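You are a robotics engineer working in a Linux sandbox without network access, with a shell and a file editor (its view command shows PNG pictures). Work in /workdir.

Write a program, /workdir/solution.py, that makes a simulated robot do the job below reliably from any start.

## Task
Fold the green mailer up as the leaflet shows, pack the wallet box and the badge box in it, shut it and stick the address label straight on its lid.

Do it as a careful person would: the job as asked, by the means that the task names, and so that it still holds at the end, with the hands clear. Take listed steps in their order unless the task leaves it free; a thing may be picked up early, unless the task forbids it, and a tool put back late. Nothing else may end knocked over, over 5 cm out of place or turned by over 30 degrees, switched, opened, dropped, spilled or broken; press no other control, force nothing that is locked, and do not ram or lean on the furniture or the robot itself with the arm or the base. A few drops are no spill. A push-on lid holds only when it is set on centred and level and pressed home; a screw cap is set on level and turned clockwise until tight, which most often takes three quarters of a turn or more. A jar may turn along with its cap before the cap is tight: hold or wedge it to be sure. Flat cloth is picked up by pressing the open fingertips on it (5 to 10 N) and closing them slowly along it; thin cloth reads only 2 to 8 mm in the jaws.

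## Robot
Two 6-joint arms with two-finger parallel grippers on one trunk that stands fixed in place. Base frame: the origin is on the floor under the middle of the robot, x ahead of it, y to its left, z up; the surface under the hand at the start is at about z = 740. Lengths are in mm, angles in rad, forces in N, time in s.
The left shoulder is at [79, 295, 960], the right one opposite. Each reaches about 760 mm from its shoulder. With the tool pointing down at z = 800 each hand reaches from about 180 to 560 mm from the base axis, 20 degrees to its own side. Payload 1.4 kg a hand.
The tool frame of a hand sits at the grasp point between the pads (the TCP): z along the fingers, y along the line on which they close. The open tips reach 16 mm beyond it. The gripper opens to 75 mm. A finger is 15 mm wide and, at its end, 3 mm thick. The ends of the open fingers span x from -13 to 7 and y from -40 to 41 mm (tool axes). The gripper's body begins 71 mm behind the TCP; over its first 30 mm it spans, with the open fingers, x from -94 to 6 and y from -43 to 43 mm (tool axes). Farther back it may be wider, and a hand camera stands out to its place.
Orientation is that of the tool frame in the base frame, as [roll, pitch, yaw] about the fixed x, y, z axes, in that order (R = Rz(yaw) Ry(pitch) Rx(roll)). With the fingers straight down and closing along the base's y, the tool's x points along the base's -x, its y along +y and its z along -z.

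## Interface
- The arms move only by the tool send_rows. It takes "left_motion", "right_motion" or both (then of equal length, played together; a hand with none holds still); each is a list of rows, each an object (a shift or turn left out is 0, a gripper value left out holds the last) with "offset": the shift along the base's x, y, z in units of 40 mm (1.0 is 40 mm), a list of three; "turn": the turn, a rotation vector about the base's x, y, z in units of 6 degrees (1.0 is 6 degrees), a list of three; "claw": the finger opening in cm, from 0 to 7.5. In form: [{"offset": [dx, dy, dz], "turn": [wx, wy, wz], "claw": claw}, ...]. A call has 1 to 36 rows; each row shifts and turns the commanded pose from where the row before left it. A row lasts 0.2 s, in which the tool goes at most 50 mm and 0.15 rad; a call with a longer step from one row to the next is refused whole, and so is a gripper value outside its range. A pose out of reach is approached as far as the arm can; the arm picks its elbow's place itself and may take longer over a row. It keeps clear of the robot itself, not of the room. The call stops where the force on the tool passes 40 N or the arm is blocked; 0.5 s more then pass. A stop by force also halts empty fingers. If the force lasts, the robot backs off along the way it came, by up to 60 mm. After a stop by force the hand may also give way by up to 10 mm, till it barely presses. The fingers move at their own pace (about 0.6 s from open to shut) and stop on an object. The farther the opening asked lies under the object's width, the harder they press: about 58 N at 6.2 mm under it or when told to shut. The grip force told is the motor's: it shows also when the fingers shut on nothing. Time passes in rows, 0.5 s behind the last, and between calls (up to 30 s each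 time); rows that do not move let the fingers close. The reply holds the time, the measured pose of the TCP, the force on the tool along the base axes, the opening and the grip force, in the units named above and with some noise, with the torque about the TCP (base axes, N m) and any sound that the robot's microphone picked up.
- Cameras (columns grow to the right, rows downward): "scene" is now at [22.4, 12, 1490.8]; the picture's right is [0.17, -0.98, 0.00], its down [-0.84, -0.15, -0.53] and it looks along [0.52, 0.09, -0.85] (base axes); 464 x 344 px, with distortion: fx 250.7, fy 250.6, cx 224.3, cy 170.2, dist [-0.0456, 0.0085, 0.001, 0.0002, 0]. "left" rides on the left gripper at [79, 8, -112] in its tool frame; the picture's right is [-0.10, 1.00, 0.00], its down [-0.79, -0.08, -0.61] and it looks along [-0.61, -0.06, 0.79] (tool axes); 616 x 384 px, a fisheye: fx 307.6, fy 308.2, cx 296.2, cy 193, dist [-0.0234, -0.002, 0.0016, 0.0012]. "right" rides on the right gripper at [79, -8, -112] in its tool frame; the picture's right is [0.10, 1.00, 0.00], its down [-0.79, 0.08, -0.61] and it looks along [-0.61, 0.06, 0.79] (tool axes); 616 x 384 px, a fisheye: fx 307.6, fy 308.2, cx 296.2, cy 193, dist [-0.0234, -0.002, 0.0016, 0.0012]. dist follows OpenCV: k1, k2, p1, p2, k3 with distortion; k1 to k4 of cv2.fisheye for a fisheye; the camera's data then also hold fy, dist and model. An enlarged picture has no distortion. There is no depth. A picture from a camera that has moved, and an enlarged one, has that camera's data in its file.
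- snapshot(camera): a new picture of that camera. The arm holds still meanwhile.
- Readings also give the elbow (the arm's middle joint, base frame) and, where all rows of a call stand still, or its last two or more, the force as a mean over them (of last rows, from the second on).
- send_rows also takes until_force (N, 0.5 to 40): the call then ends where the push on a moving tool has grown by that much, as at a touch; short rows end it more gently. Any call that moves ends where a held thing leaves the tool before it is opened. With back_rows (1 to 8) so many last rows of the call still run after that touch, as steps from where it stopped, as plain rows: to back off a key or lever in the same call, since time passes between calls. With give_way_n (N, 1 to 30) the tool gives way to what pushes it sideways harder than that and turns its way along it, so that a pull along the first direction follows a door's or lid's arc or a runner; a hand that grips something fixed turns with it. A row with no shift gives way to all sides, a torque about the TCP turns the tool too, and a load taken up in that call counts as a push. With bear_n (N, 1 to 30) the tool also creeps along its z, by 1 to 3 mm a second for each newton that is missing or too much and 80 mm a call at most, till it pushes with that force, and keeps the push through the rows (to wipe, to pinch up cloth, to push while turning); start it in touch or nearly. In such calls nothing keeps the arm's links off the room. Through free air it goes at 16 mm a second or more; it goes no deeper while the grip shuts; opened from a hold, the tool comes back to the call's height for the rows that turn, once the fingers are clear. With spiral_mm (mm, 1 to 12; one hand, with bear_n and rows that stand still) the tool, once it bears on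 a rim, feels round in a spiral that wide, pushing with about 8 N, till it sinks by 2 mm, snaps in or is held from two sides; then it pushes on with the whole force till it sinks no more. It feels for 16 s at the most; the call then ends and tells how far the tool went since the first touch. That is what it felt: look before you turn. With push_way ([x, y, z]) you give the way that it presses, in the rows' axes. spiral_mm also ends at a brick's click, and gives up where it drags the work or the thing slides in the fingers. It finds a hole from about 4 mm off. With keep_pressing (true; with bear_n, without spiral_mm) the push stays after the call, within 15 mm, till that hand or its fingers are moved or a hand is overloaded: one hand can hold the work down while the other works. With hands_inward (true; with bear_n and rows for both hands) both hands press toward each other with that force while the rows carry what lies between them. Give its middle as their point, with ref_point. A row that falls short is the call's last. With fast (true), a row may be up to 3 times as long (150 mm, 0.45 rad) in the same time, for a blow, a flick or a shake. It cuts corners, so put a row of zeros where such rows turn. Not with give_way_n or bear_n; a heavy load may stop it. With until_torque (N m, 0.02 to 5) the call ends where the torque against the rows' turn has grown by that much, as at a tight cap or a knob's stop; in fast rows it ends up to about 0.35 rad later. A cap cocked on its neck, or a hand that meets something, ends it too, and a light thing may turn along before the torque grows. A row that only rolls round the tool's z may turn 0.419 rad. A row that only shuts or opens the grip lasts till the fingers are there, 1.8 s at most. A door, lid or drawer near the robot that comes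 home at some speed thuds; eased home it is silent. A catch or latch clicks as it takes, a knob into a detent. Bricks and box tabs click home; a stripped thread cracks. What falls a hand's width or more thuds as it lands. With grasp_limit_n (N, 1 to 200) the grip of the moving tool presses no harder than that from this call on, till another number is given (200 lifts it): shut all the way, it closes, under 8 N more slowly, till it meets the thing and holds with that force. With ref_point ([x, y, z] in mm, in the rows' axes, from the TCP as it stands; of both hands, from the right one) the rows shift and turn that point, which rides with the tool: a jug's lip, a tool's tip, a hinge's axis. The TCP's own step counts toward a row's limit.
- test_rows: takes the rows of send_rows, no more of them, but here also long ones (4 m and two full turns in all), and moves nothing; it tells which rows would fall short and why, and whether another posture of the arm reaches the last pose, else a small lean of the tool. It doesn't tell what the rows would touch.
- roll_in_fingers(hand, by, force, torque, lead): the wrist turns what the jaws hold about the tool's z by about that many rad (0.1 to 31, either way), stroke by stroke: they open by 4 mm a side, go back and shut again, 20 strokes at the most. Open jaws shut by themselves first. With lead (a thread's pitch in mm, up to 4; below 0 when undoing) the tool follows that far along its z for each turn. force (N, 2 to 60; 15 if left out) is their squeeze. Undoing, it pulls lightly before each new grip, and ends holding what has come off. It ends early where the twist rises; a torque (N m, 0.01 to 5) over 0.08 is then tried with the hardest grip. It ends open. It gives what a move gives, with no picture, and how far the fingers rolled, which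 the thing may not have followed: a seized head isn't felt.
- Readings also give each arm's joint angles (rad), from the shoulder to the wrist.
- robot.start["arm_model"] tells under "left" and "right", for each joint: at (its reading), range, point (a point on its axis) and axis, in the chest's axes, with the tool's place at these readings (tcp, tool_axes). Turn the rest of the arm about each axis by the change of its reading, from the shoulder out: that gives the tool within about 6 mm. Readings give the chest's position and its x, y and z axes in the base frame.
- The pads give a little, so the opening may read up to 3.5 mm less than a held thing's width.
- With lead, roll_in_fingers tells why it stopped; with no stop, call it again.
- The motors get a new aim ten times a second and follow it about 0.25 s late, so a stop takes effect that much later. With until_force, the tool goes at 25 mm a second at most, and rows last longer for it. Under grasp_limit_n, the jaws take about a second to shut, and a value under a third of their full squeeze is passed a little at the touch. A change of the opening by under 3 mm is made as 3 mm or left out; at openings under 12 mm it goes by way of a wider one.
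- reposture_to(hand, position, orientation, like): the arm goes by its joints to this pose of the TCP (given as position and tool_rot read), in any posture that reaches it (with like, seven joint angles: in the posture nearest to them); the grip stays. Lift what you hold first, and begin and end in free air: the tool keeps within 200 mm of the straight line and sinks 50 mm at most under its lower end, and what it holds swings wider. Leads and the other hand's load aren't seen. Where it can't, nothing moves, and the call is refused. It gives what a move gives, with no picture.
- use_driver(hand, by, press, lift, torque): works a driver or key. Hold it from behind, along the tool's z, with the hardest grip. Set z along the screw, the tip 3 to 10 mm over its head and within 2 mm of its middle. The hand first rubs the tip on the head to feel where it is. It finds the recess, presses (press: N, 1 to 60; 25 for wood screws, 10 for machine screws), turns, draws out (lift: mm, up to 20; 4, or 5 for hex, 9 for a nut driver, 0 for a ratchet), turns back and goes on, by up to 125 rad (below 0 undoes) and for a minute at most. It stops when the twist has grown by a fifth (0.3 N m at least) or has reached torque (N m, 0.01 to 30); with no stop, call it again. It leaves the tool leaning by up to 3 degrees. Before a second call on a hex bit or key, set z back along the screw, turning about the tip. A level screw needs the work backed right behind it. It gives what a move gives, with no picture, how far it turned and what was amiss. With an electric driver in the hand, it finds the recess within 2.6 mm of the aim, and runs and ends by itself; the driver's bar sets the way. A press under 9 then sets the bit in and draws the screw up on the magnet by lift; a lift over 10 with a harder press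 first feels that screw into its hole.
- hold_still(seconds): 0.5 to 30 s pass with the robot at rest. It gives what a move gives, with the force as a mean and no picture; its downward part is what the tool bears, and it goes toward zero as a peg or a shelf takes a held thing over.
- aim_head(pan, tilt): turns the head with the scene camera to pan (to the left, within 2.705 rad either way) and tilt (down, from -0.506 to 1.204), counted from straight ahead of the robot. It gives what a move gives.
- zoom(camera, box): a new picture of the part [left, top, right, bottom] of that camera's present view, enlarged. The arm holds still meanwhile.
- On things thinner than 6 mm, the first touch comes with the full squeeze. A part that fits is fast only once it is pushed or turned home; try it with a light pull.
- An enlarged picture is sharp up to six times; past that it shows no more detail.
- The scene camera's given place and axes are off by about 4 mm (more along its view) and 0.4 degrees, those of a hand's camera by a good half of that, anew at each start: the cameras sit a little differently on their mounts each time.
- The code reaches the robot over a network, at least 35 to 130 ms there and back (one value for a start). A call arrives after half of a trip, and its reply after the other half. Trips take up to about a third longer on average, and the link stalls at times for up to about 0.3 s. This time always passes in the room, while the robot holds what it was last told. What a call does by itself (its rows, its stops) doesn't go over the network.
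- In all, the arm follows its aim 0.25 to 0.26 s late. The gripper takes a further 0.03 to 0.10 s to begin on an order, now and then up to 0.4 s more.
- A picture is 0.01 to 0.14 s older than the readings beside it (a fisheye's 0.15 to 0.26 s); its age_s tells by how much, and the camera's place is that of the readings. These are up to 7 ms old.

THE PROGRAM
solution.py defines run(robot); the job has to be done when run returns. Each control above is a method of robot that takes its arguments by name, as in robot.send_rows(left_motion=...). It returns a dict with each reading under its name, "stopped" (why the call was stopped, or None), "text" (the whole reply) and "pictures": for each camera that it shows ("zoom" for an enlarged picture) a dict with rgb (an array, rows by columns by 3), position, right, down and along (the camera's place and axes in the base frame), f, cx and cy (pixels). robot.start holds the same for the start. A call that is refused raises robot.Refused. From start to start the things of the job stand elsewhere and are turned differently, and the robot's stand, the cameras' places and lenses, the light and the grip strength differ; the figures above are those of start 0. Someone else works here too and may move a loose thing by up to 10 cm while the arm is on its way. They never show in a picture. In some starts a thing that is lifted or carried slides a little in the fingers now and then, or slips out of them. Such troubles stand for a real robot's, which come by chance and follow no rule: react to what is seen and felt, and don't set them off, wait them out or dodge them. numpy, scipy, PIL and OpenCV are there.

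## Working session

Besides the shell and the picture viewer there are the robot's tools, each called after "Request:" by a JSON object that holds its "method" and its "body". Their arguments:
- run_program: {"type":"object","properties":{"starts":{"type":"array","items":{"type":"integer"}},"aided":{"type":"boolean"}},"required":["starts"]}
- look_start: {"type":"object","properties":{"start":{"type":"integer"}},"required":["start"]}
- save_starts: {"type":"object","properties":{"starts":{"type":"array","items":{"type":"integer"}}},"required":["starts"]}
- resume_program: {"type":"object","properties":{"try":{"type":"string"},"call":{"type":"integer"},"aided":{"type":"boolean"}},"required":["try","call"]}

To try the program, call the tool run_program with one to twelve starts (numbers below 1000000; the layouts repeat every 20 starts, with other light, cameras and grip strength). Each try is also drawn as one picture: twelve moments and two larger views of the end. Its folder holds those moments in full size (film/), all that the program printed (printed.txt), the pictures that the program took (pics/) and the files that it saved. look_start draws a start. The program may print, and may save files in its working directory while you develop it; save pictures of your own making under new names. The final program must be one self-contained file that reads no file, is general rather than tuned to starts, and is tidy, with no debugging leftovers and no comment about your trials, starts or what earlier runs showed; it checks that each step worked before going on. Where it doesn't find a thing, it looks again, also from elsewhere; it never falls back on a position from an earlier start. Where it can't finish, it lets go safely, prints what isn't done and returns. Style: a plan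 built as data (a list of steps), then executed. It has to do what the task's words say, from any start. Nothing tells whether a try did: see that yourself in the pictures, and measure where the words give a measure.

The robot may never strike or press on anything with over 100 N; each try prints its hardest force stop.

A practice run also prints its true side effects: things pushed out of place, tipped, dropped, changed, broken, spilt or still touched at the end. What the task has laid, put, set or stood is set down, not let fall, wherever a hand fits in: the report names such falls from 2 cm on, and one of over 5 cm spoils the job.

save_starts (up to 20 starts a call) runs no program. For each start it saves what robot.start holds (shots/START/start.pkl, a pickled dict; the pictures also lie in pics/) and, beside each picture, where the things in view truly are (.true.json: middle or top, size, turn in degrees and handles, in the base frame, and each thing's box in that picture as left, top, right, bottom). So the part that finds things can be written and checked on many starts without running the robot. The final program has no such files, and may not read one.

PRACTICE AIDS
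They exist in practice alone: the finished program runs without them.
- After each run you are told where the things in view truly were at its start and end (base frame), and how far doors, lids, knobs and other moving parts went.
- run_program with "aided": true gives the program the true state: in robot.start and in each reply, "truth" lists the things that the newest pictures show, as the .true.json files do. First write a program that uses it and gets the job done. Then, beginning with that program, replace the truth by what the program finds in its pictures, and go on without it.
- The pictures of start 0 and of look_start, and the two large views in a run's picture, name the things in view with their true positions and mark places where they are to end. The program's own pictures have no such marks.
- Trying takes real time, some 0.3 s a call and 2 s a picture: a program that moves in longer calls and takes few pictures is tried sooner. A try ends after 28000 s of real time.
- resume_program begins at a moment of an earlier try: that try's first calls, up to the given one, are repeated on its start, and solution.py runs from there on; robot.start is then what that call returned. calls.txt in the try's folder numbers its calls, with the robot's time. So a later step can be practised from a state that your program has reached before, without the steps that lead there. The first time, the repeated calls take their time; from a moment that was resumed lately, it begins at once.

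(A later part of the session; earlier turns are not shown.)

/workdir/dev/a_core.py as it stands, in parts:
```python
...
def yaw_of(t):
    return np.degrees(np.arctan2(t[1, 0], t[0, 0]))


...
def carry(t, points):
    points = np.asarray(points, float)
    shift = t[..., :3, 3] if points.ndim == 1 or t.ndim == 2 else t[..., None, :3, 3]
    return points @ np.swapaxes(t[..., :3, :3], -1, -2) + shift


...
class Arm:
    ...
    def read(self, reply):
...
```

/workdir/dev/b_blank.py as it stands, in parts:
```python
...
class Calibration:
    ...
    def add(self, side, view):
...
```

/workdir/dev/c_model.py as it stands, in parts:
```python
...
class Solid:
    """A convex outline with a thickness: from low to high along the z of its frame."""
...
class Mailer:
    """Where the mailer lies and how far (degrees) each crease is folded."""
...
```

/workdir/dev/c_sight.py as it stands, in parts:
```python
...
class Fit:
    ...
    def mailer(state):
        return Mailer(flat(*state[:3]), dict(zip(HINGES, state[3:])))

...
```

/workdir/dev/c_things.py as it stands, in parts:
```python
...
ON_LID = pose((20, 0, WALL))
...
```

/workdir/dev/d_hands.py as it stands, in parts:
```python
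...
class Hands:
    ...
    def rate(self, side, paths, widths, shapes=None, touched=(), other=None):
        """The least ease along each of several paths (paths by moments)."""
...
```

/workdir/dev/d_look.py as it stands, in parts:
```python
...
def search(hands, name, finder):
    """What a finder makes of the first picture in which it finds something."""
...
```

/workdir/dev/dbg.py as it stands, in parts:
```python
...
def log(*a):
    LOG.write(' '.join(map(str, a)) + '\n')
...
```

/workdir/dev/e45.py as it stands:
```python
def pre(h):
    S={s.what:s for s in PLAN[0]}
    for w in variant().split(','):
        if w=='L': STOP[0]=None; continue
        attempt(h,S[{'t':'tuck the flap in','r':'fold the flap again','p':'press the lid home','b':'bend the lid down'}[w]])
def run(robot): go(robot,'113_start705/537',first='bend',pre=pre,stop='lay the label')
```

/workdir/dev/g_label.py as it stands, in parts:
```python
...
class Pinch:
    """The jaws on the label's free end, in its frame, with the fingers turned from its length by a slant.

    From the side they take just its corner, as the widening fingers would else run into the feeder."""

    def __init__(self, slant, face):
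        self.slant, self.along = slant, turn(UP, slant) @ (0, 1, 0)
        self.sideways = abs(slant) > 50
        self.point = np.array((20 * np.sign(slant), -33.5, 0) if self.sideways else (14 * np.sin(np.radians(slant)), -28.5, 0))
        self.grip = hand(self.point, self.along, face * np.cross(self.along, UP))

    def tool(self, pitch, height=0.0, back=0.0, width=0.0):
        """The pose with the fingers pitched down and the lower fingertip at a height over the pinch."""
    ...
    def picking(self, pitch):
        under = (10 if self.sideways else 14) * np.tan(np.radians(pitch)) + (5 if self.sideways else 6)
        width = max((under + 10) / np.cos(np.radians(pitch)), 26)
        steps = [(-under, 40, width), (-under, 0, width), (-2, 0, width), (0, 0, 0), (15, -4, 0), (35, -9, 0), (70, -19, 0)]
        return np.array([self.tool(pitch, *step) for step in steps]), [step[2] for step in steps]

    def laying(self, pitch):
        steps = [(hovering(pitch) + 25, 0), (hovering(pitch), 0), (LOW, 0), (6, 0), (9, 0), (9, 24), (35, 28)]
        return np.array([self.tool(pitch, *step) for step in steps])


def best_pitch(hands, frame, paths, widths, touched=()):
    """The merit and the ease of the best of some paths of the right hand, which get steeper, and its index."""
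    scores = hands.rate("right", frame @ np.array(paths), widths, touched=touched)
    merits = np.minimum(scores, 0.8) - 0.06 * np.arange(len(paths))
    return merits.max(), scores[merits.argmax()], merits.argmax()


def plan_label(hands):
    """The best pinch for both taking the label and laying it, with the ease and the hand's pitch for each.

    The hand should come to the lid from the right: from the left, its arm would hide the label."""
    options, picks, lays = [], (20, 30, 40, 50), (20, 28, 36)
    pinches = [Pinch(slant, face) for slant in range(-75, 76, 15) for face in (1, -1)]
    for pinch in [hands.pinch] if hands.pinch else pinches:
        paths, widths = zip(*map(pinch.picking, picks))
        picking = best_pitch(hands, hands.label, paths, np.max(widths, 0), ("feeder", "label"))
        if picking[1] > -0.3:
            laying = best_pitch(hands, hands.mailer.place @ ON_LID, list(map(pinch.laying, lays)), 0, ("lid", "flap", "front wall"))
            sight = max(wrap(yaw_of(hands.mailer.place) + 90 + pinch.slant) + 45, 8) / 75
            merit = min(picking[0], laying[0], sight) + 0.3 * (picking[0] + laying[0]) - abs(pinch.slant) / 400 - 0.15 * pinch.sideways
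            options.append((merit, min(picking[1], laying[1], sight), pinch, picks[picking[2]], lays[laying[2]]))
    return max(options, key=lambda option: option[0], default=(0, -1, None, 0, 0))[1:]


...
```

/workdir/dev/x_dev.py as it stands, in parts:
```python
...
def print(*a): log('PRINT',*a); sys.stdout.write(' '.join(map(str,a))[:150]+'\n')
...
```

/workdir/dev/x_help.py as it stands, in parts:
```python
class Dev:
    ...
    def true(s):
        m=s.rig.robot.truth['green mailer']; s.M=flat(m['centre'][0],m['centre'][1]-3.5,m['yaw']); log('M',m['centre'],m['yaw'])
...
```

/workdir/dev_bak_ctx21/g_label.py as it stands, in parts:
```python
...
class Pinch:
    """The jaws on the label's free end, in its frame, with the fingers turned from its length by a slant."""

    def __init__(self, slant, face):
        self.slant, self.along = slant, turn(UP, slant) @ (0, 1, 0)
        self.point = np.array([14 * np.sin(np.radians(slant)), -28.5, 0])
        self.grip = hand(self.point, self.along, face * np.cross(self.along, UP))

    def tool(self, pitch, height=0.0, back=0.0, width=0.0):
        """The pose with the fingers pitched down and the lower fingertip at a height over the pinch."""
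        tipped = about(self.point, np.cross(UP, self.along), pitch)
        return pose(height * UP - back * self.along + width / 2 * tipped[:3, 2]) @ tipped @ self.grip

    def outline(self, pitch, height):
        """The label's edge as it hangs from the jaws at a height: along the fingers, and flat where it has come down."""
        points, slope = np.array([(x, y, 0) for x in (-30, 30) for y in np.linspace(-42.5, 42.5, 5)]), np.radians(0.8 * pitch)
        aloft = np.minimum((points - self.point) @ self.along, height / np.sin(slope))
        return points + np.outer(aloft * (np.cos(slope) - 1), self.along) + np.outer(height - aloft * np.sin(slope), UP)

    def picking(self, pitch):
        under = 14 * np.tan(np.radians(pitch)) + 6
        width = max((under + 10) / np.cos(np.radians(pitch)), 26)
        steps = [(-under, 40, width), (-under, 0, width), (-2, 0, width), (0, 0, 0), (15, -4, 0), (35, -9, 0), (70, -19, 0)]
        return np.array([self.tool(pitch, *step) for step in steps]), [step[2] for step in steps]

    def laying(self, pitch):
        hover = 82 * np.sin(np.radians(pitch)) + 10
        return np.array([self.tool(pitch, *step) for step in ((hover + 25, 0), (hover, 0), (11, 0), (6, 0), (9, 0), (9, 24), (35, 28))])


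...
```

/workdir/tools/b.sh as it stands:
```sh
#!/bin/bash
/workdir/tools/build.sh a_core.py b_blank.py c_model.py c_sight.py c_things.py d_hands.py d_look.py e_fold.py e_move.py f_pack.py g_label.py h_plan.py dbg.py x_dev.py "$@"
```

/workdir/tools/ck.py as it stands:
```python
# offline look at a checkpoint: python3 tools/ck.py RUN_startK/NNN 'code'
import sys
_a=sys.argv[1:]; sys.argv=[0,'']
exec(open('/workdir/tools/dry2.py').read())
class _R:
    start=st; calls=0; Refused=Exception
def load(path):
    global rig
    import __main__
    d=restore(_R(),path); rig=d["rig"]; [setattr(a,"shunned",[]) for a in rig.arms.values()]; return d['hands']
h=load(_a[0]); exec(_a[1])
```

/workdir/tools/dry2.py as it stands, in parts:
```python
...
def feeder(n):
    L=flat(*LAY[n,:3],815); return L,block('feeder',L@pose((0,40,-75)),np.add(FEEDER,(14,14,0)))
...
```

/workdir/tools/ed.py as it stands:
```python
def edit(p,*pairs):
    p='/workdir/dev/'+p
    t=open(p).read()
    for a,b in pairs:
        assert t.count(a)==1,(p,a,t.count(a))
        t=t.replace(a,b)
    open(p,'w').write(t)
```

```bash
cd /workdir; cat > /tmp/c3.py <<'EOF'
import glob,os,re
seen_=set()
for d in sorted(glob.glob('/workdir/runs/11[0-3]_start*'),reverse=True):
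    L=int(d.split('start')[1])%20
    t=open(d+'/log.txt').read(); m=re.search(r'== (\d+) lay the label',t)
    if not m or L in seen_: continue
    seen_.add(L); print(L,os.path.basename(d)+'/%03d'%int(m[1]))
EOF
python3 /tmp/c3.py | sort -n; python3 - <<'EOF'
import json,glob
for s in range(20):
    fs=glob.glob(f'/workdir/shots/{s}/pics/*scene*.true.json')
    if not fs: continue
    T=json.load(open(fs[0])); T=T if isinstance(T,list) else T.get('things',T)
    for t in T:
        if t['name']=='address label': print(s,t['centre'],t['yaw'])
EOF
```

```text
0 113_start700/596
1 113_start701/564
2 113_start702/587
3 110_start403/637
4 113_start704/679
5 112_start605/600
6 112_start606/528
7 112_start607/524
8 112_start608/527
9 113_start709/640
10 113_start710/499
11 113_start711/543
12 113_start712/505
13 111_start513/590
14 111_start514/552
15 110_start415/643
16 111_start516/483
17 110_start417/514
18 111_start518/560
19 110_start419/573
0 [433.0, -249.0, 815.0] -88.0
1 [452.0, -255.0, 815.0] -61.0
2 [243.0, -499.0, 815.0] -51.0
3 [512.0, -269.0, 815.0] -122.0
4 [368.0, -330.0, 815.0] -119.0
5 [329.0, -351.0, 815.0] -79.0
6 [499.0, -291.0, 815.0] -106.0
7 [529.0, -138.0, 815.0] -94.0
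8 [551.0, -137.0, 815.0] -67.0
9 [446.0, -307.0, 815.0] -52.0
10 [536.0, -343.0, 815.0] -79.0
11 [551.0, -385.0, 815.0] -122.0
12 [628.0, -310.0, 815.0] -73.0
13 [316.0, -344.0, 815.0] -80.0
14 [511.0, -311.0, 815.0] -75.0
15 [389.0, -404.0, 815.0] -69.0
16 [406.0, -373.0, 815.0] -111.0
17 [489.0, -280.0, 815.0] -124.0
18 [407.0, -346.0, 815.0] -126.0
19 [399.0, -271.0, 815.0] -119.0
```

```bash
cd /workdir; python3 - <<'EOF'
import sys; sys.path.insert(0,'/workdir/tools')
from ed import edit
edit('g_label.py',
('''    """The jaws on the label's free end, in its frame, with the fingers turned from its length by a slant.

    From the side they take just its corner, as the widening fingers would else run into the feeder."""
''','''    """The jaws on the label's free end, in its frame, with the fingers turned from its length by a slant."""
'''),
('''        self.sideways = abs(slant) > 50
        self.point = np.array((20 * np.sign(slant), -33.5, 0) if self.sideways else (14 * np.sin(np.radians(slant)), -28.5, 0))
''','''        self.point = np.array([14 * np.sin(np.radians(slant)), -28.5, 0])
'''),
('''        under = (10 if self.sideways else 14) * np.tan(np.radians(pitch)) + (5 if self.sideways else 6)
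        width = max((under + 10) / np.cos(np.radians(pitch)), 26)
''','''        under = 14 * np.tan(np.radians(pitch)) + 6
        width = np.clip((under + 10) / np.cos(np.radians(pitch)), 26, 75)
'''),
('''    def laying(self, pitch):''','''    def overlap(self, pitch):
        """How far the widening lower finger reaches under the feeder's peeling bar on its way in."""
        (_, under, *_), (width, *_) = self.picking(pitch)
        x, y, z = carry(under, [(x, y * width / 2, z) for x, z in np.linspace((-4, 16), (-51, -34)) for y in (1, -1)]).T
        return (y + 18.5)[(np.abs(x) < 50) & (z < 2)].max(initial=0)

    def laying(self, pitch):'''),
('''def best_pitch(hands, frame, paths, widths, touched=()):''','''def best_pitch(hands, frame, paths, widths, touched, flaws=0):'''),
('''    merits = np.minimum(scores, 0.8) - 0.06 * np.arange(len(paths))
''','''    merits = np.minimum(scores, 0.8) - 0.06 * np.arange(len(paths)) - flaws
'''),
('''(20, 30, 40, 50), (20, 28, 36)''','''(20, 30, 40, 50, 60), (20, 28, 36)'''),
('''        picking = best_pitch(hands, hands.label, paths, np.max(widths, 0), ("feeder", "label"))
''','''        picking = best_pitch(hands, hands.label, paths, widths[2], ("feeder", "label"), np.array(list(map(pinch.overlap, picks))) / 40)
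'''),
(''' - abs(pinch.slant) / 400 - 0.15 * pinch.sideways''',''' - abs(pinch.slant) / 400'''),
)
EOF
tools/b.sh e45.py; python3 /tmp/c3.py | sort -n | cut -d' ' -f2 > /tmp/cks.txt; cat > /tmp/c4.py <<'EOF'
for ck in open('/tmp/cks.txt').read().split():
    try: h=load(ck)
    except Exception as e: print(ck,e); continue
    h.pinch=None; h.mailer=Mailer(h.mailer.place,h.mailer.angles); h.things={n:Solid(s.name,s.frame,s.outline,s.low,s.high) for n,s in h.things.items()}
    s,p,pick,lay=plan_label(h)
    print(ck,round(float(s),2),p.slant,'toward' if p.grip[1,0]<-0.1 else 'away',pick,lay,'overlap',round(p.overlap(pick)))
EOF
python3 tools/ck.py 116_start705/576 "$(cat /tmp/c4.py)"
```

```text
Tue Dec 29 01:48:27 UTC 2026
113_start700/596 0.9 45 toward 20 36 overlap 0
113_start701/564 0.86 45 toward 20 36 overlap 0
113_start702/587 -0.37 0 away 40 28 overlap 0
110_start403/637 1.06 60 toward 20 28 overlap 4
113_start704/679 0.82 30 toward 60 28 overlap 0
112_start605/600 0.48 15 toward 60 36 overlap 0
112_start606/528 0.73 15 away 40 36 overlap 0
112_start607/524 0.84 45 toward 20 36 overlap 0
112_start608/527 0.92 45 toward 20 36 overlap 0
113_start709/640 0.9 45 toward 40 36 overlap 0
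113_start710/499 0.88 30 toward 20 36 overlap 0
113_start711/543 1.06 45 toward 20 28 overlap 0
113_start712/505 0.98 30 toward 20 28 overlap 0
111_start513/590 0.94 75 toward 40 28 overlap 17
111_start514/552 1.04 30 toward 20 28 overlap 0
110_start415/643 1.0 30 toward 20 36 overlap 0
111_start516/483 1.0 45 toward 40 28 overlap 0
110_start417/514 0.78 45 toward 30 36 overlap 0
111_start518/560 0.43 60 toward 30 36 overlap 6
110_start419/573 0.38 60 toward 40 36 overlap 8
```

```bash
cd /workdir; cat > /tmp/c5.py <<'EOF'
h.pinch=None; h.mailer=Mailer(h.mailer.place,h.mailer.angles); h.things={n:Solid(s.name,s.frame,s.outline,s.low,s.high) for n,s in h.things.items()}
print('label',h.label[:3,3],yaw_of(h.label),'mailer',h.mailer.place[:2,3],yaw_of(h.mailer.place),list(h.things))
picks,lays=(20,30,40,50,60),(20,28,36)
for slant in range(-75,76,15):
  for face in (1,-1):
    p=Pinch(slant,face)
    paths,widths=zip(*map(p.picking,picks))
    s=h.rate('right',h.label@np.array(paths),widths[2],touched=('feeder','label'))
    l=h.rate('right',h.mailer.place@ON_LID@np.array(list(map(p.laying,lays))),0,touched=('lid','flap','front wall'))
    if s.max()>-0.3: print(slant,face,'toward' if p.grip[1,0]<-0.1 else 'away',s.round(1),l.round(1),np.round([p.overlap(k) for k in picks]))
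EOF
for c in 113_start702/587 111_start518/560 110_start419/573 111_start513/590; do python3 tools/ck.py $c "$(cat /tmp/c5.py)"; done; cat dev/e_move.py
```

```text
label [ 247.8 -497.5  815. ] -50.3183098861838 mailer [347.9 -48.9] -78.44690423845736 ['leaflet', 'feeder', 'label']
-75 1 toward [-17.7 -11.4  -1.8  -0.9  -0.3] [-3.9 -3.1 -1.5] [15. 17. 17. 19. 24.]
-75 -1 away [-1.3 -0.7 -0.4 -0.4  0.3] [-1.9 -1.  -0.6] [0. 0. 0. 0. 0.]
-60 -1 away [-3.  -2.2 -1.5 -0.9 -0.2] [-0.3 -1.1 -1.9] [0. 0. 0. 0. 0.]
-15 -1 away [ 1.   1.   0.7  0.3 -0.1] [-2.3 -2.6 -2.6] [0. 0. 0. 0. 0.]
0 1 away [ 0.2 -0.8 -1.8 -2.6 -3.7] [-0.9 -0.6 -1. ] [0. 0. 0. 0. 0.]
0 -1 away [-0.4  0.6  1.4  1.5  0.8] [-1.5 -0.4 -0.3] [0. 0. 0. 0. 0.]
15 1 away [-0.8 -0.1 -0.6 -1.3 -2.2] [-0.9 -0.6 -0.9] [0. 0. 0. 0. 0.]
15 -1 toward [-1.7 -0.5  0.3  1.   1.5] [-3.7 -0.9 -0.4] [0. 0. 0. 0. 0.]
30 1 away [-1.8 -0.9 -0.2 -0.2 -0.9] [-3.3 -0.7 -0.5] [0. 0. 0. 0. 0.]
30 -1 toward [-3.  -1.6 -0.5  0.2  0.9] [-2.8 -0.6 -0.7] [0. 0. 0. 0. 0.]
45 1 away [-2.8 -1.6 -0.8 -0.1  0.2] [-3.6 -0.9 -0.4] [0. 0. 0. 0. 0.]
45 -1 toward [-4.3 -2.6 -1.2 -0.3  0.5] [-0.5 -0.4 -0.1] [0. 0. 0. 1. 5.]
60 1 away [-4.5 -2.5 -1.3 -0.5  0.3] [-0.8 -0.5 -0.7] [0. 0. 0. 0. 0.]
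60 -1 toward [-4.5 -3.9 -1.7 -0.7  0.2] [0.5 0.6 0.8] [ 4.  6.  8. 10. 15.]
75 1 away [-4.6 -3.6 -1.7 -0.8  0.1] [-3.5 -3.5 -3.4] [0. 0. 0. 0. 0.]
75 -1 toward [-4.5 -4.  -2.  -0.9  0. ] [0.5 1.1 1.5] [15. 17. 17. 19. 24.]
label [ 404.8 -347.2  815. ] -126.1802813657945 mailer [350.4 -47.4] -83.54617813315562 ['leaflet', 'feeder', 'label']
-75 1 toward [-3.8 -1.7 -0.4  0.4  1. ] [-4.2 -3.5 -2.9] [15. 17. 17. 19. 24.]
-60 1 toward [-1.3  0.1  0.9  1.5  1.5] [-2.5 -1.3 -0.4] [ 4.  6.  8. 10. 15.]
-45 1 toward [0.6 1.5 1.5 1.5 1.5] [-0.6 -0.4 -0.8] [0. 0. 0. 1. 5.]
-30 1 toward [1.3 1.5 1.5 1.5 1.5] [-0.5 -1.2 -0.8] [0. 0. 0. 0. 0.]
-15 1 toward [1.3 1.5 1.5 1.5 1.5] [-0.9 -0.4 -0.5] [0. 0. 0. 0. 0.]
0 1 away [0.3 1.  1.5 1.5 1.5] [-0.9 -0.6 -0.9] [0. 0. 0. 0. 0.]
0 -1 away [-1.5 -0.7 -0.6 -0.5 -0.2] [-0.9 -0.7 -0.9] [0. 0. 0. 0. 0.]
15 1 away [-0.9 -0.2  0.3  1.1  1.5] [-0.9 -0.6 -1. ] [0. 0. 0. 0. 0.]
15 -1 toward [-6.  -1.5 -0.7  0.2  1.3] [-3.2 -0.7 -0.3] [0. 0. 0. 0. 0.]
30 1 away [-5.1 -1.1 -0.5  0.4  1.5] [-2.5 -0.4 -0.7] [0. 0. 0. 0. 0.]
30 -1 toward [-4.9 -1.  -0.5  0.4  1.5] [-3.3 -0.7 -0.8] [0. 0. 0. 0. 0.]
45 1 away [-6.2 -1.7 -0.8  0.1  1.2] [-3.8 -1.  -0.4] [0. 0. 0. 0. 0.]
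45 -1 toward [-0.8 -0.2  0.3  1.1  1.5] [-1.3 -0.6 -0.4] [0. 0. 0. 1. 5.]
60 1 away [-1.6 -0.7 -0.7 -0.5 -0.2] [-2.  -0.5 -0.2] [0. 0. 0. 0. 0.]
60 -1 toward [-0.5  0.7  1.4  1.5  1.5] [0.1 0.2 0.4] [ 4.  6.  8. 10. 15.]
75 -1 toward [0.3 0.7 1.3 1.5 1.5] [0.5 1.1 1.5] [15. 17. 17. 19. 24.]
label [ 394.5 -272.2  815. ] -118.72676045526484 mailer [353.8 -44.1] -81.3010141557217 ['leaflet', 'feeder', 'label']
-75 1 toward [-4.  -2.  -0.6  0.2  0.9] [-4.1 -3.4 -2.5] [15. 17. 17. 19. 24.]
-60 1 toward [-1.8 -0.4  0.5  1.2  1.5] [-2.2 -1.  -0.3] [ 4.  6.  8. 10. 15.]
-45 1 toward [-0.1  1.1  1.5  1.5  1.5] [-0.4 -1.  -0.7] [0. 0. 0. 1. 5.]
-30 1 toward [-0.1  0.8  1.5  1.5  1.5] [-0.3 -1.2 -0.6] [0. 0. 0. 0. 0.]
-15 1 toward [-0.1  0.8  1.3  1.5  1.5] [-0.9 -0.4 -0.4] [0. 0. 0. 0. 0.]
0 1 away [-0.   0.5  1.1  1.5  1.5] [-0.9 -0.6 -0.8] [0. 0. 0. 0. 0.]
15 1 away [-1.2 -0.3  0.6  1.2  1.5] [-0.9 -0.5 -0.8] [0. 0. 0. 0. 0.]
15 -1 toward [-6.  -1.4 -0.8  0.   1. ] [-3.1 -0.7 -0.6] [0. 0. 0. 0. 0.]
30 1 away [-4.3 -1.  -0.5  0.4  1.4] [-2.6 -0.5 -0.4] [0. 0. 0. 0. 0.]
30 -1 toward [-6.9 -2.5 -0.9  0.1  1.1] [-2.9 -0.5 -0.5] [0. 0. 0. 0. 0.]
45 1 away [-7.5 -3.3 -1.  -0.   1. ] [-3.4 -0.8 -0.3] [0. 0. 0. 0. 0.]
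45 -1 toward [-2.8 -0.7 -0.2  0.6  1.5] [-0.7 -0.3 -0.1] [0. 0. 0. 1. 5.]
60 1 away [-4.6 -1.3 -0.8  0.   0.5] [-1.3 -0.3 -0.2] [0. 0. 0. 0. 0.]
60 -1 toward [-0.8  0.2  0.9  1.4  1.5] [-0.8 -0.5  0.4] [ 4.  6.  8. 10. 15.]
75 -1 toward [0.2 0.5 1.1 1.5 1.5] [-1.1 -0.4  0.6] [15. 17. 17. 19. 24.]
label [ 325.8 -344.5  815. ] -79.77464829275686 mailer [353.1 -42.9] -80.02450597016876 ['leaflet', 'feeder', 'label']
-75 1 toward [-1.5 -1.2 -0.9 -0.4  0.3] [-4.1 -3.3 -2.2] [15. 17. 17. 19. 24.]
-60 1 toward [-2.5 -2.1 -1.5 -0.8  0.1] [-2.  -0.8 -0.4] [ 4.  6.  8. 10. 15.]
-45 1 toward [-0.4 -2.2 -1.5 -0.9  0.2] [-0.5 -1.1 -0.7] [0. 0. 0. 1. 5.]
-45 -1 away [-16.7 -11.6  -1.6  -1.   -0.1] [-1.8 -2.8 -3.6] [0. 0. 0. 0. 0.]
-30 1 toward [-4.8 -1.6 -1.1 -0.4  0.4] [-0.4 -0.3 -0.6] [0. 0. 0. 0. 0.]
-30 -1 away [-12.6 -17.9  -1.9  -1.1  -0.1] [ -5.3 -16.3 -16.4] [0. 0. 0. 0. 0.]
-15 1 toward [-13.1 -13.3  -1.9  -1.   -0. ] [-0.9 -0.4 -0.5] [0. 0. 0. 0. 0.]
-15 -1 away [-6.7 -2.7 -1.3 -0.6  0.3] [-2.6 -2.8 -2.8] [0. 0. 0. 0. 0.]
0 1 away [-12.9 -13.9  -1.7  -1.   -0.1] [-0.9 -0.6 -0.8] [0. 0. 0. 0. 0.]
0 -1 away [-0.7 -0.4 -1.4 -0.3  0.9] [-0.8 -0.9 -0.3] [0. 0. 0. 0. 0.]
15 -1 toward [-3.  -2.2 -1.5 -0.7  0.5] [-3.2 -0.7 -0.6] [0. 0. 0. 0. 0.]
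30 -1 toward [-2.5 -2.2 -1.5 -0.8  0.2] [-2.7 -0.5 -0.5] [0. 0. 0. 0. 0.]
45 -1 toward [-0.5 -1.  -1.3 -0.6  0.3] [-0.5 -0.4 -0. ] [0. 0. 0. 1. 5.]
60 1 away [-0.  -1.1 -2.2 -3.2 -4.4] [-1.  -0.4 -0.4] [0. 0. 0. 0. 0.]
60 -1 toward [-0.2 -0.2 -0.   0.   0.6] [0.5 0.7 0.9] [ 4.  6.  8. 10. 15.]
75 1 away [-0.2 -0.1 -0.9 -1.7 -2.8] [-2.7 -2.9 -2.9] [0. 0. 0. 0. 0.]
75 -1 toward [-0.7  0.2  0.9  1.   1.2] [0.5 1.1 1.5] [15. 17. 17. 19. 24.]


# ---------------------------------------------------------------- sliding things about

UPRIGHT = ROTATIONS[ROTATIONS[:, 2, 2] < -0.6]


def between(start, goal, count):
    return np.array([nudged(start, gap(start, goal) * t) for t in np.linspace(0, 1, count)])


def pull(hands, paths, force):
    """Bear on something with the fingertips of one hand or both, and draw it along their paths."""
    for side, path in paths.items():
        hands.press(side, Mark(path[0], 0), force)
    marks = {side: [Mark(b, force=0.4 * force * unit(b[:3, 3] - a[:3, 3] + 1e-6) - force * UP) for a, b in zip(path, path[1:])]
             for side, path in paths.items()}
    hands.rig.move(marks, step=8)
    hands.rig.follow({side: path[-1:] for side, path in marks.items()}, every_way=True)
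    for side in paths:
        hands.let_go(side)


def tow(hands, shapes):
    """Slide the mailer by a latched wall, if a hand can pinch one all the way. Tells whether it did."""
    closed = [side for side in SIDES if f"{side} outer wall" in hands.latched]
    walls = [((WAY[side] * 78, y, 40), 90, closed_side(side)) for side in closed for y in (-5, -22)]
    walls += [((x, -50, 40), 0, ("front wall",)) for x in (-35, 35) if len(closed) == 2]
    rots = np.concatenate([turn((0, 1, 0), np.arange(-50, 51, 10)) @ pointing(face=(face, 0, 0)) for face in (1, -1)])
    options = []
    for side, (spot, yaw, touched) in product(SIDES, walls):
        paths = np.array([shape.place for shape in shapes]) @ holding(turn(UP, yaw) @ rots, TIP, spot)[:, None]
        paths = np.concatenate([raised(paths[:, :1], 40), paths, raised(paths[:, -1:], 40)], 1)
        scores = hands.rate(side, paths, 36, shapes[:1] + shapes + shapes[-1:], touched)
        merits = np.minimum(scores, 1) - 0.3 * rots[:, 2, 2] - 0.01 * len(options)
        options.append((merits.max(), scores[merits.argmax()], side, paths[merits.argmax()]))
    _, score, side, (above, grasp, *path, off) = max(options, key=lambda option: option[0])
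    if score < 0.4:
        return False
    hands.draw_back(OTHER[side])
    hands.travel(side, above, 36)
    hands.rig.move({side: [grasp, Mark(grasp, 0, rows=7), *path, Mark(path[-1], rows=2), Mark(path[-1], 36, rows=4), off]},
                   step=11, slips=1, grasp_limit_n=12)
    return True


def drag_holds(hands, side, shapes):
    """The paths of poses in which a hand can bear on its side of the mailer as that slides, and their merits."""
    wall = hands.mailer.angles[f"{side} outer wall"]
    if wall > 80 and hands.floor < WALL:
        paths = np.stack([on_wall_top(shape, side) for shape in shapes], 1)
        return paths, -np.linspace(0, 0.2, len(paths))
    paths = np.concatenate([np.stack([hand_on(UPRIGHT, shape.at("base", WAY[side] * x, y, hands.floor)) for shape in shapes], 1)
                            for x in ((60,) if wall > 10 else (115, 60)) for y in (-25, 25)])
    return paths, -np.linspace(0, 0.2, len(paths)) - paths[:, 0, 2, 2]


def drag(hands, goal):
    """Slide the mailer to a pose: by a wall, or else with a hand on each side of it."""
    shapes, paths = [hands.mailer.moved(place) for place in between(hands.mailer.place, goal, 4)], {}
    if not (hands.latched and hands.floor < WALL and tow(hands, shapes)):
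        for side in SIDES:
            options, merits = drag_holds(hands, side, shapes)
            touched = closed_side(side) if hands.mailer.angles[f"{side} outer wall"] > 80 else ()
            other = filling(hands.arms["left"], paths["left"]) if paths else None
            scores = hands.rate(side, options, 0, shapes, touched, other)
            best = (np.minimum(scores, 1) + merits).argmax()
            hands.need(scores[best], "slide the mailer")
            paths[side] = options[best]
        pull(hands, paths, 8)
    hands.mailer = shapes[-1]


def clearance(hands, spots):
    """For some spots (x, y, yaw): how far the mailer would lie from the things around it, and its base from the table's edge."""
    own = np.vstack([np.linspace(solid.corners(), np.roll(solid.corners(), 1, 0), 4)[1:].reshape(-1, 3)
                     for solid in hands.mailer.moved(np.eye(4)).solids()])
    own = np.unique(np.maximum(own, (-np.inf, -np.inf, 9)).round(), axis=0)
    places = flat(*np.moveaxis(spots, -1, 0))
    points, base = carry(places, own), carry(places, block("base", pose(), (166, 103, 0)).corners())
    gaps = [solid.distance(points).min(-1) for solid in [*hands.things.values(), ROBOT[0]]]
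    return np.min(gaps + [base[..., 0].min(-1) - hands.near], 0)


def first_leg(hands, start, goal, corners):
    """Where to slide the mailer first: to the goal, or to a corner by which it gets there without meeting anything."""
    corners = np.vstack([goal, corners[np.linalg.norm((corners - start) * (1, 1, 3), axis=1) > 35]])
    routes = np.concatenate([np.linspace(start, corners, 7, axis=1)[:, 1:], np.linspace(corners, goal, 7, axis=1)[:, 1:]], 1)
    legs = np.linalg.norm(np.diff(routes, axis=1, prepend=np.broadcast_to(start, (len(routes), 1, 3))) * (1, 1, 3), axis=-1)
    costs = (legs * (1 + 0.05 * (14 - clearance(hands, routes)).clip(0) ** 2)).sum(1)
    return corners[(costs + 40 * (np.arange(len(costs)) > 0)).argmin()]


def make_room(hands, best, act, *args):
    """Unless a step has room where the mailer lies, slide that toward a place near the step's best one where it has."""
    place, scale = hands.mailer.place, (45, 60, 20)
    here = np.r_[place[:2, 3], best[2] + wrap(yaw_of(place) - best[2])]
    room = Rehearsal(hands, place).room_for(act, *args) - (clearance(hands, here) < -5)
    if room > 0.5:
        return False
    spots = best + np.array(list(product(range(-120, 61, 15), range(-80, 201, 20), range(-30, 41, 5))), float)
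    costs = np.linalg.norm((spots - best) / scale, axis=1) + 0.3 * (16 - clearance(hands, spots)).clip(0)
    goal = None
    for count in range(220):
        spot = spots[costs.argmin()]
        found = Rehearsal(hands, flat(*spot)).room_for(act, *args)
        if found > max(room + 0.1, ENOUGH):
            corner = first_leg(hands, here, spot, spots[::11])
            stops = (flat(*stop) for stop in (corner, (here + corner) / 2))
            stop = next((stop for stop in stops if Rehearsal(hands, place).room_for(drag, stop) > ENOUGH), None)
            if stop is not None:
                goal, room = stop, found
        if room > np.interp(count, (0, 25, 150), (0.75, 0.3, ENOUGH)):
            break
        costs += 2.5 * np.exp(-1.5 * np.linalg.norm((spots - spot) / scale, axis=1) ** 2)
    if goal is not None:
        drag(hands, goal)
    return goal is not None


def parking(hands, name, places):
    """How badly a box would lie at some places: it belongs well left of the work, in easy reach and by itself."""
    x, y = places[..., 0], places[..., 1]
    faults = [min(390, hands.left - 65) - y, y - hands.left + 50, max(hands.near + 55, 310) - x, y - 110 - x, x - 500, y - 470]
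    faults += [85 - hands.things[other].distance(places) for other in GOODS if other != name and other in hands.things]
    return np.clip(faults, 0, None).sum(0)


def park(hands, name):
    """Slide a box off the blank and out of the way."""
    box = hands.things[name]
    start = box.frame[:3, 3]
    goals = np.array([(x, y, TABLE) for x in range(240, 541, 15) for y in range(300, 521, 15)], float)
    tracks = np.linspace(start, goals, 12, axis=1)[:, 2:]
    others = [solid.distance(tracks) for other, solid in hands.things.items() if other != name]
    blank = np.min([solid.distance(tracks) for solid in hands.mailer.solids()], 0)
    lying = min(solid.distance(start) for solid in hands.mailer.solids())
    bumps = (50 - np.min(others, 0)).clip(0).max(1) + (min(lying, 50) - blank).clip(0).max(1)
    goal = goals[(parking(hands, name, goals) + bumps + 0.15 * np.linalg.norm(goals - start, axis=1)).argmin()]
    options = np.stack([hand_on(UPRIGHT, top + box.high * UP) for top in np.linspace(start, goal, 3)], 1)
    scores = hands.rate("left", np.concatenate([raised(options[:, :1], 25), options], 1), 0, touched=(name,))
    best = (np.minimum(scores, 1) - 0.5 * options[:, 0, 2, 2]).argmax()
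    hands.need(scores[best], f"slide the {name} aside")
    come_over(hands, name, raised(options[best, 0], 25), 0)
    hold, room = hands.find_hold("right", [(x, 0) for x in (40, 110, 170)], [], filling(hands.arms["left"], options[best]), 66)
    if lying < 40 and room > ENOUGH:
        hands.press("right", hold)
    pull(hands, {"left": options[best]}, 6)
    hands.things[name] = block(name, pose(goal - start) @ box.frame, GOODS[name])
```

```bash
cd /workdir; echo "t,L" > dev/variant.txt; tools/b.sh e45.py; sed -n 140,215p dev/d_hands.py
```

```text
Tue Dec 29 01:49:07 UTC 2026
        rots = ROTATIONS[ROTATIONS[:, 2, 2] < -0.45]
        if width:
            rots = np.concatenate([self.mailer.place[:3, :3] @ turn(UP, yaw) @ turn((0, 1, 0), np.arange(-50, 51, 10))
                                   @ pointing() for yaw in (0, -20, 20, 180, 160, 200)])
        arm, options = self.arms[side], []
        for x, y in spots:
            tools = hand_on(rots, self.mailer.at("base", x, y, self.floor))
            scores = ease(arm, raised(tools, 25), width, self.solids(), tips=True, other=other)
            for solids, others in [([], other)] + [(self.solids(shape), None) for shape in shapes]:
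                left = scores > -0.3
                scores[left] = np.minimum(scores[left], ease(arm, tools[left], width, solids, ("base",), True, others))
            merits = np.minimum(scores, 1.3) - 0.4 * rots[:, 2, 2] - 0.04 * len(options)
            options.append((merits.max(), Mark(tools[merits.argmax()], width), scores[merits.argmax()]))
            if merits.max() > 1.55:
                break
        return max(options, key=lambda option: option[0])[1:]

    def press(self, side, hold, force=24.0):
        """Set the fingertips down and bear on them."""
        self.travel(side, raised(hold.tool, 25), hold.claw)
        self.bear(side, hold.tool, force)

    def bear(self, side, tool, force):
        force = min(force, strongest(self.arms[side], tool))
        self.rig.move({side: [raised(tool, 6), Mark(tool, force=-2 * UP, rows=4),
                              Mark(tool, force=-force * UP, rows=5)]}, step=8)

    def let_go(self, side, height=25):
        arm = self.arms[side]
        self.rig.move({side: [Mark(arm.tool(), rows=2), raised(arm.tool(), height)]}, step=12)


class Idle:
    """A rig that only pretends to move, and sees nothing."""

    def __init__(self, rig):
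        self.arms, self.scene, self.heard = copy.deepcopy(rig.arms), rig.scene, ""

    def move(self, paths, *_, **__):
        for side, path in paths.items():
            arm = self.arms[side]
            for mark in (mark if isinstance(mark, Mark) else Mark(mark) for mark in path):
                arm.aim, arm.wanted = mark.tool, np.asarray(mark.force, float)
                arm.width = arm.width if mark.claw is None else mark.claw

    def wait(self, *_):
        pass

    def look(self, *_):
        raise Trouble("nothing is seen in a rehearsal")

    follow, settle, zoom = move, wait, look


class Rehearsal(Hands):
    """Goes through a step with the mailer at some place, moving nothing, to learn how much room it has."""

    def __init__(self, hands, place):
        vars(self).update(vars(hands), things=dict(hands.things), latched=set(hands.latched), room=AMPLE)
        self.rig, self.mailer = Idle(hands.rig), hands.mailer.moved(place)
        self.arms = self.rig.arms

    def travel(self, side, goal, claw=0.0):
        self.rig.move({side: [Mark(goal, claw)]})

    def room_for(self, act, *args):
        try:
            act(self, *args)
        except Trouble:
            pass
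        return self.room


def hand_on(rots, place):
    """Poses in which the shut fingertips rest on a level surface at a place."""
    return holding(rots, TIP, place + (np.abs(rots[..., 2, :2]) @ (5.5, 2.5))[..., None] * UP)
```

Request:
{"method": "resume_program", "body": {"try": "113_start705", "call": 537, "aided": true}}

```text
start 705: the program ran to its end; ended at 2357 s after 129 calls; force stops 0; side effects: none; picture: runs/118_start705/film.png
truly, at the start (base frame, mm): green mailer middle [334.0, 62.0, 741.0], turned -57.0 degrees; wallet box middle [323.0, 293.0, 749.0], turned 141.0 degrees; green mailer inside top [338.0, 64.0, 743.0], turned -57.0 degrees; badge box middle [627.0, 306.0, 748.0], turned -71.0 degrees; address label middle [329.0, -351.0, 815.0], turned -79.0 degrees; green mailer left back ear middle [346.0, 191.0, 741.0], turned to 0.0 degrees (shut 90.0, open 0.0); green mailer left wall top middle [256.0, 185.0, 741.0], turned to -0.0 degrees (shut 90.0, open 0.0); green mailer left inner wall middle [239.0, 212.0, 741.0], turned to -0.0 degrees (shut 90.0, open 0.0); green mailer left outer wall middle [274.0, 158.0, 741.0], turned to -0.0 degrees (shut 90.0, open 0.0); green mailer right front ear middle [322.0, -67.0, 741.0], turned to -0.0 degrees (shut 90.0, open 0.0); green mailer left lid wing middle [420.0, 227.0, 741.0], turned to 0.0 degrees (shut 90.0, open 0.0); green mailer front wall middle [266.0, 19.0, 741.0], turned to 0.0 degrees (shut 90.0, open 0.0); green mailer back wall middle [403.0, 106.0, 741.0], turned to -0.0 degrees (shut 90.0, open 0.0); green mailer right outer wall middle [395.0, -33.0, 741.0], turned to -0.0 degrees (shut 90.0, open 0.0); green mailer right wall top middle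 [413.0, -61.0, 741.0], turned to -0.0 degrees (shut 90.0, open 0.0); green mailer left front ear middle [212.0, 106.0, 741.0], turned to -0.0 degrees (shut 90.0, open 0.0)
truly, at the end (base frame, mm): address label middle [406.0, 87.0, 801.0], turned -80.0 degrees; label feeder middle [369.0, -343.0, 777.0], turned -80.0 degrees; green mailer left wall top middle [390.0, 189.0, 800.0], turned to 92.2 degrees (shut 90.0, open 0.0); green mailer left outer wall middle [390.0, 192.0, 771.0], turned to 89.5 degrees (shut 90.0, open 0.0); green mailer left inner wall middle [391.0, 185.0, 772.0], turned to 87.1 degrees (shut 90.0, open 0.0); green mailer left lid wing middle [393.0, 179.0, 777.0], turned to 95.0 degrees (shut 90.0, open 0.0); green mailer lid middle [401.0, 109.0, 798.0], turned to 91.5 degrees (shut 90.0, open 0.0); green mailer front wall middle [350.0, 102.0, 771.0], turned to 89.3 degrees (shut 90.0, open 0.0); green mailer tuck flap middle [352.0, 103.0, 770.0], turned to 88.1 degrees (shut 90.0, open 0.0); hanger bar middle [425.0, -746.0, 746.0], turned 180.0 degrees; green mailer back wall middle [451.0, 116.0, 771.0], turned to 91.2 degrees (shut 90.0, open 0.0)
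truly, parts that move: green mailer left back ear turns from 90 (shut) to 0 (open) degrees: 0 at the start, 0 to 0 on the way, 0 at the end; green mailer left wall top turns from 90 (shut) to 0 (open) degrees: -0 at the start, -0 to 92.2 on the way, 92.2 at the end; green mailer left inner wall turns from 90 (shut) to 0 (open) degrees: -0 at the start, -0 to 87.1 on the way, 87.1 at the end; green mailer left outer wall turns from 90 (shut) to 0 (open) degrees: -0 at the start, -0 to 90.4 on the way, 89.5 at the end; green mailer right front ear turns from 90 (shut) to 0 (open) degrees: -0 at the start, -0 to 89.4 on the way, 89.4 at the end; green mailer left lid wing turns from 90 (shut) to 0 (open) degrees: 0 at the start, 0 to 95 on the way, 95 at the end; green mailer front wall turns from 90 (shut) to 0 (open) degrees: 0 at the start, 0 to 89.6 on the way, 89.3 at the end; green mailer back wall turns from 90 (shut) to 0 (open) degrees: -0 at the start, -0 to 91.2 on the way, 91.2 at the end
DONE
```

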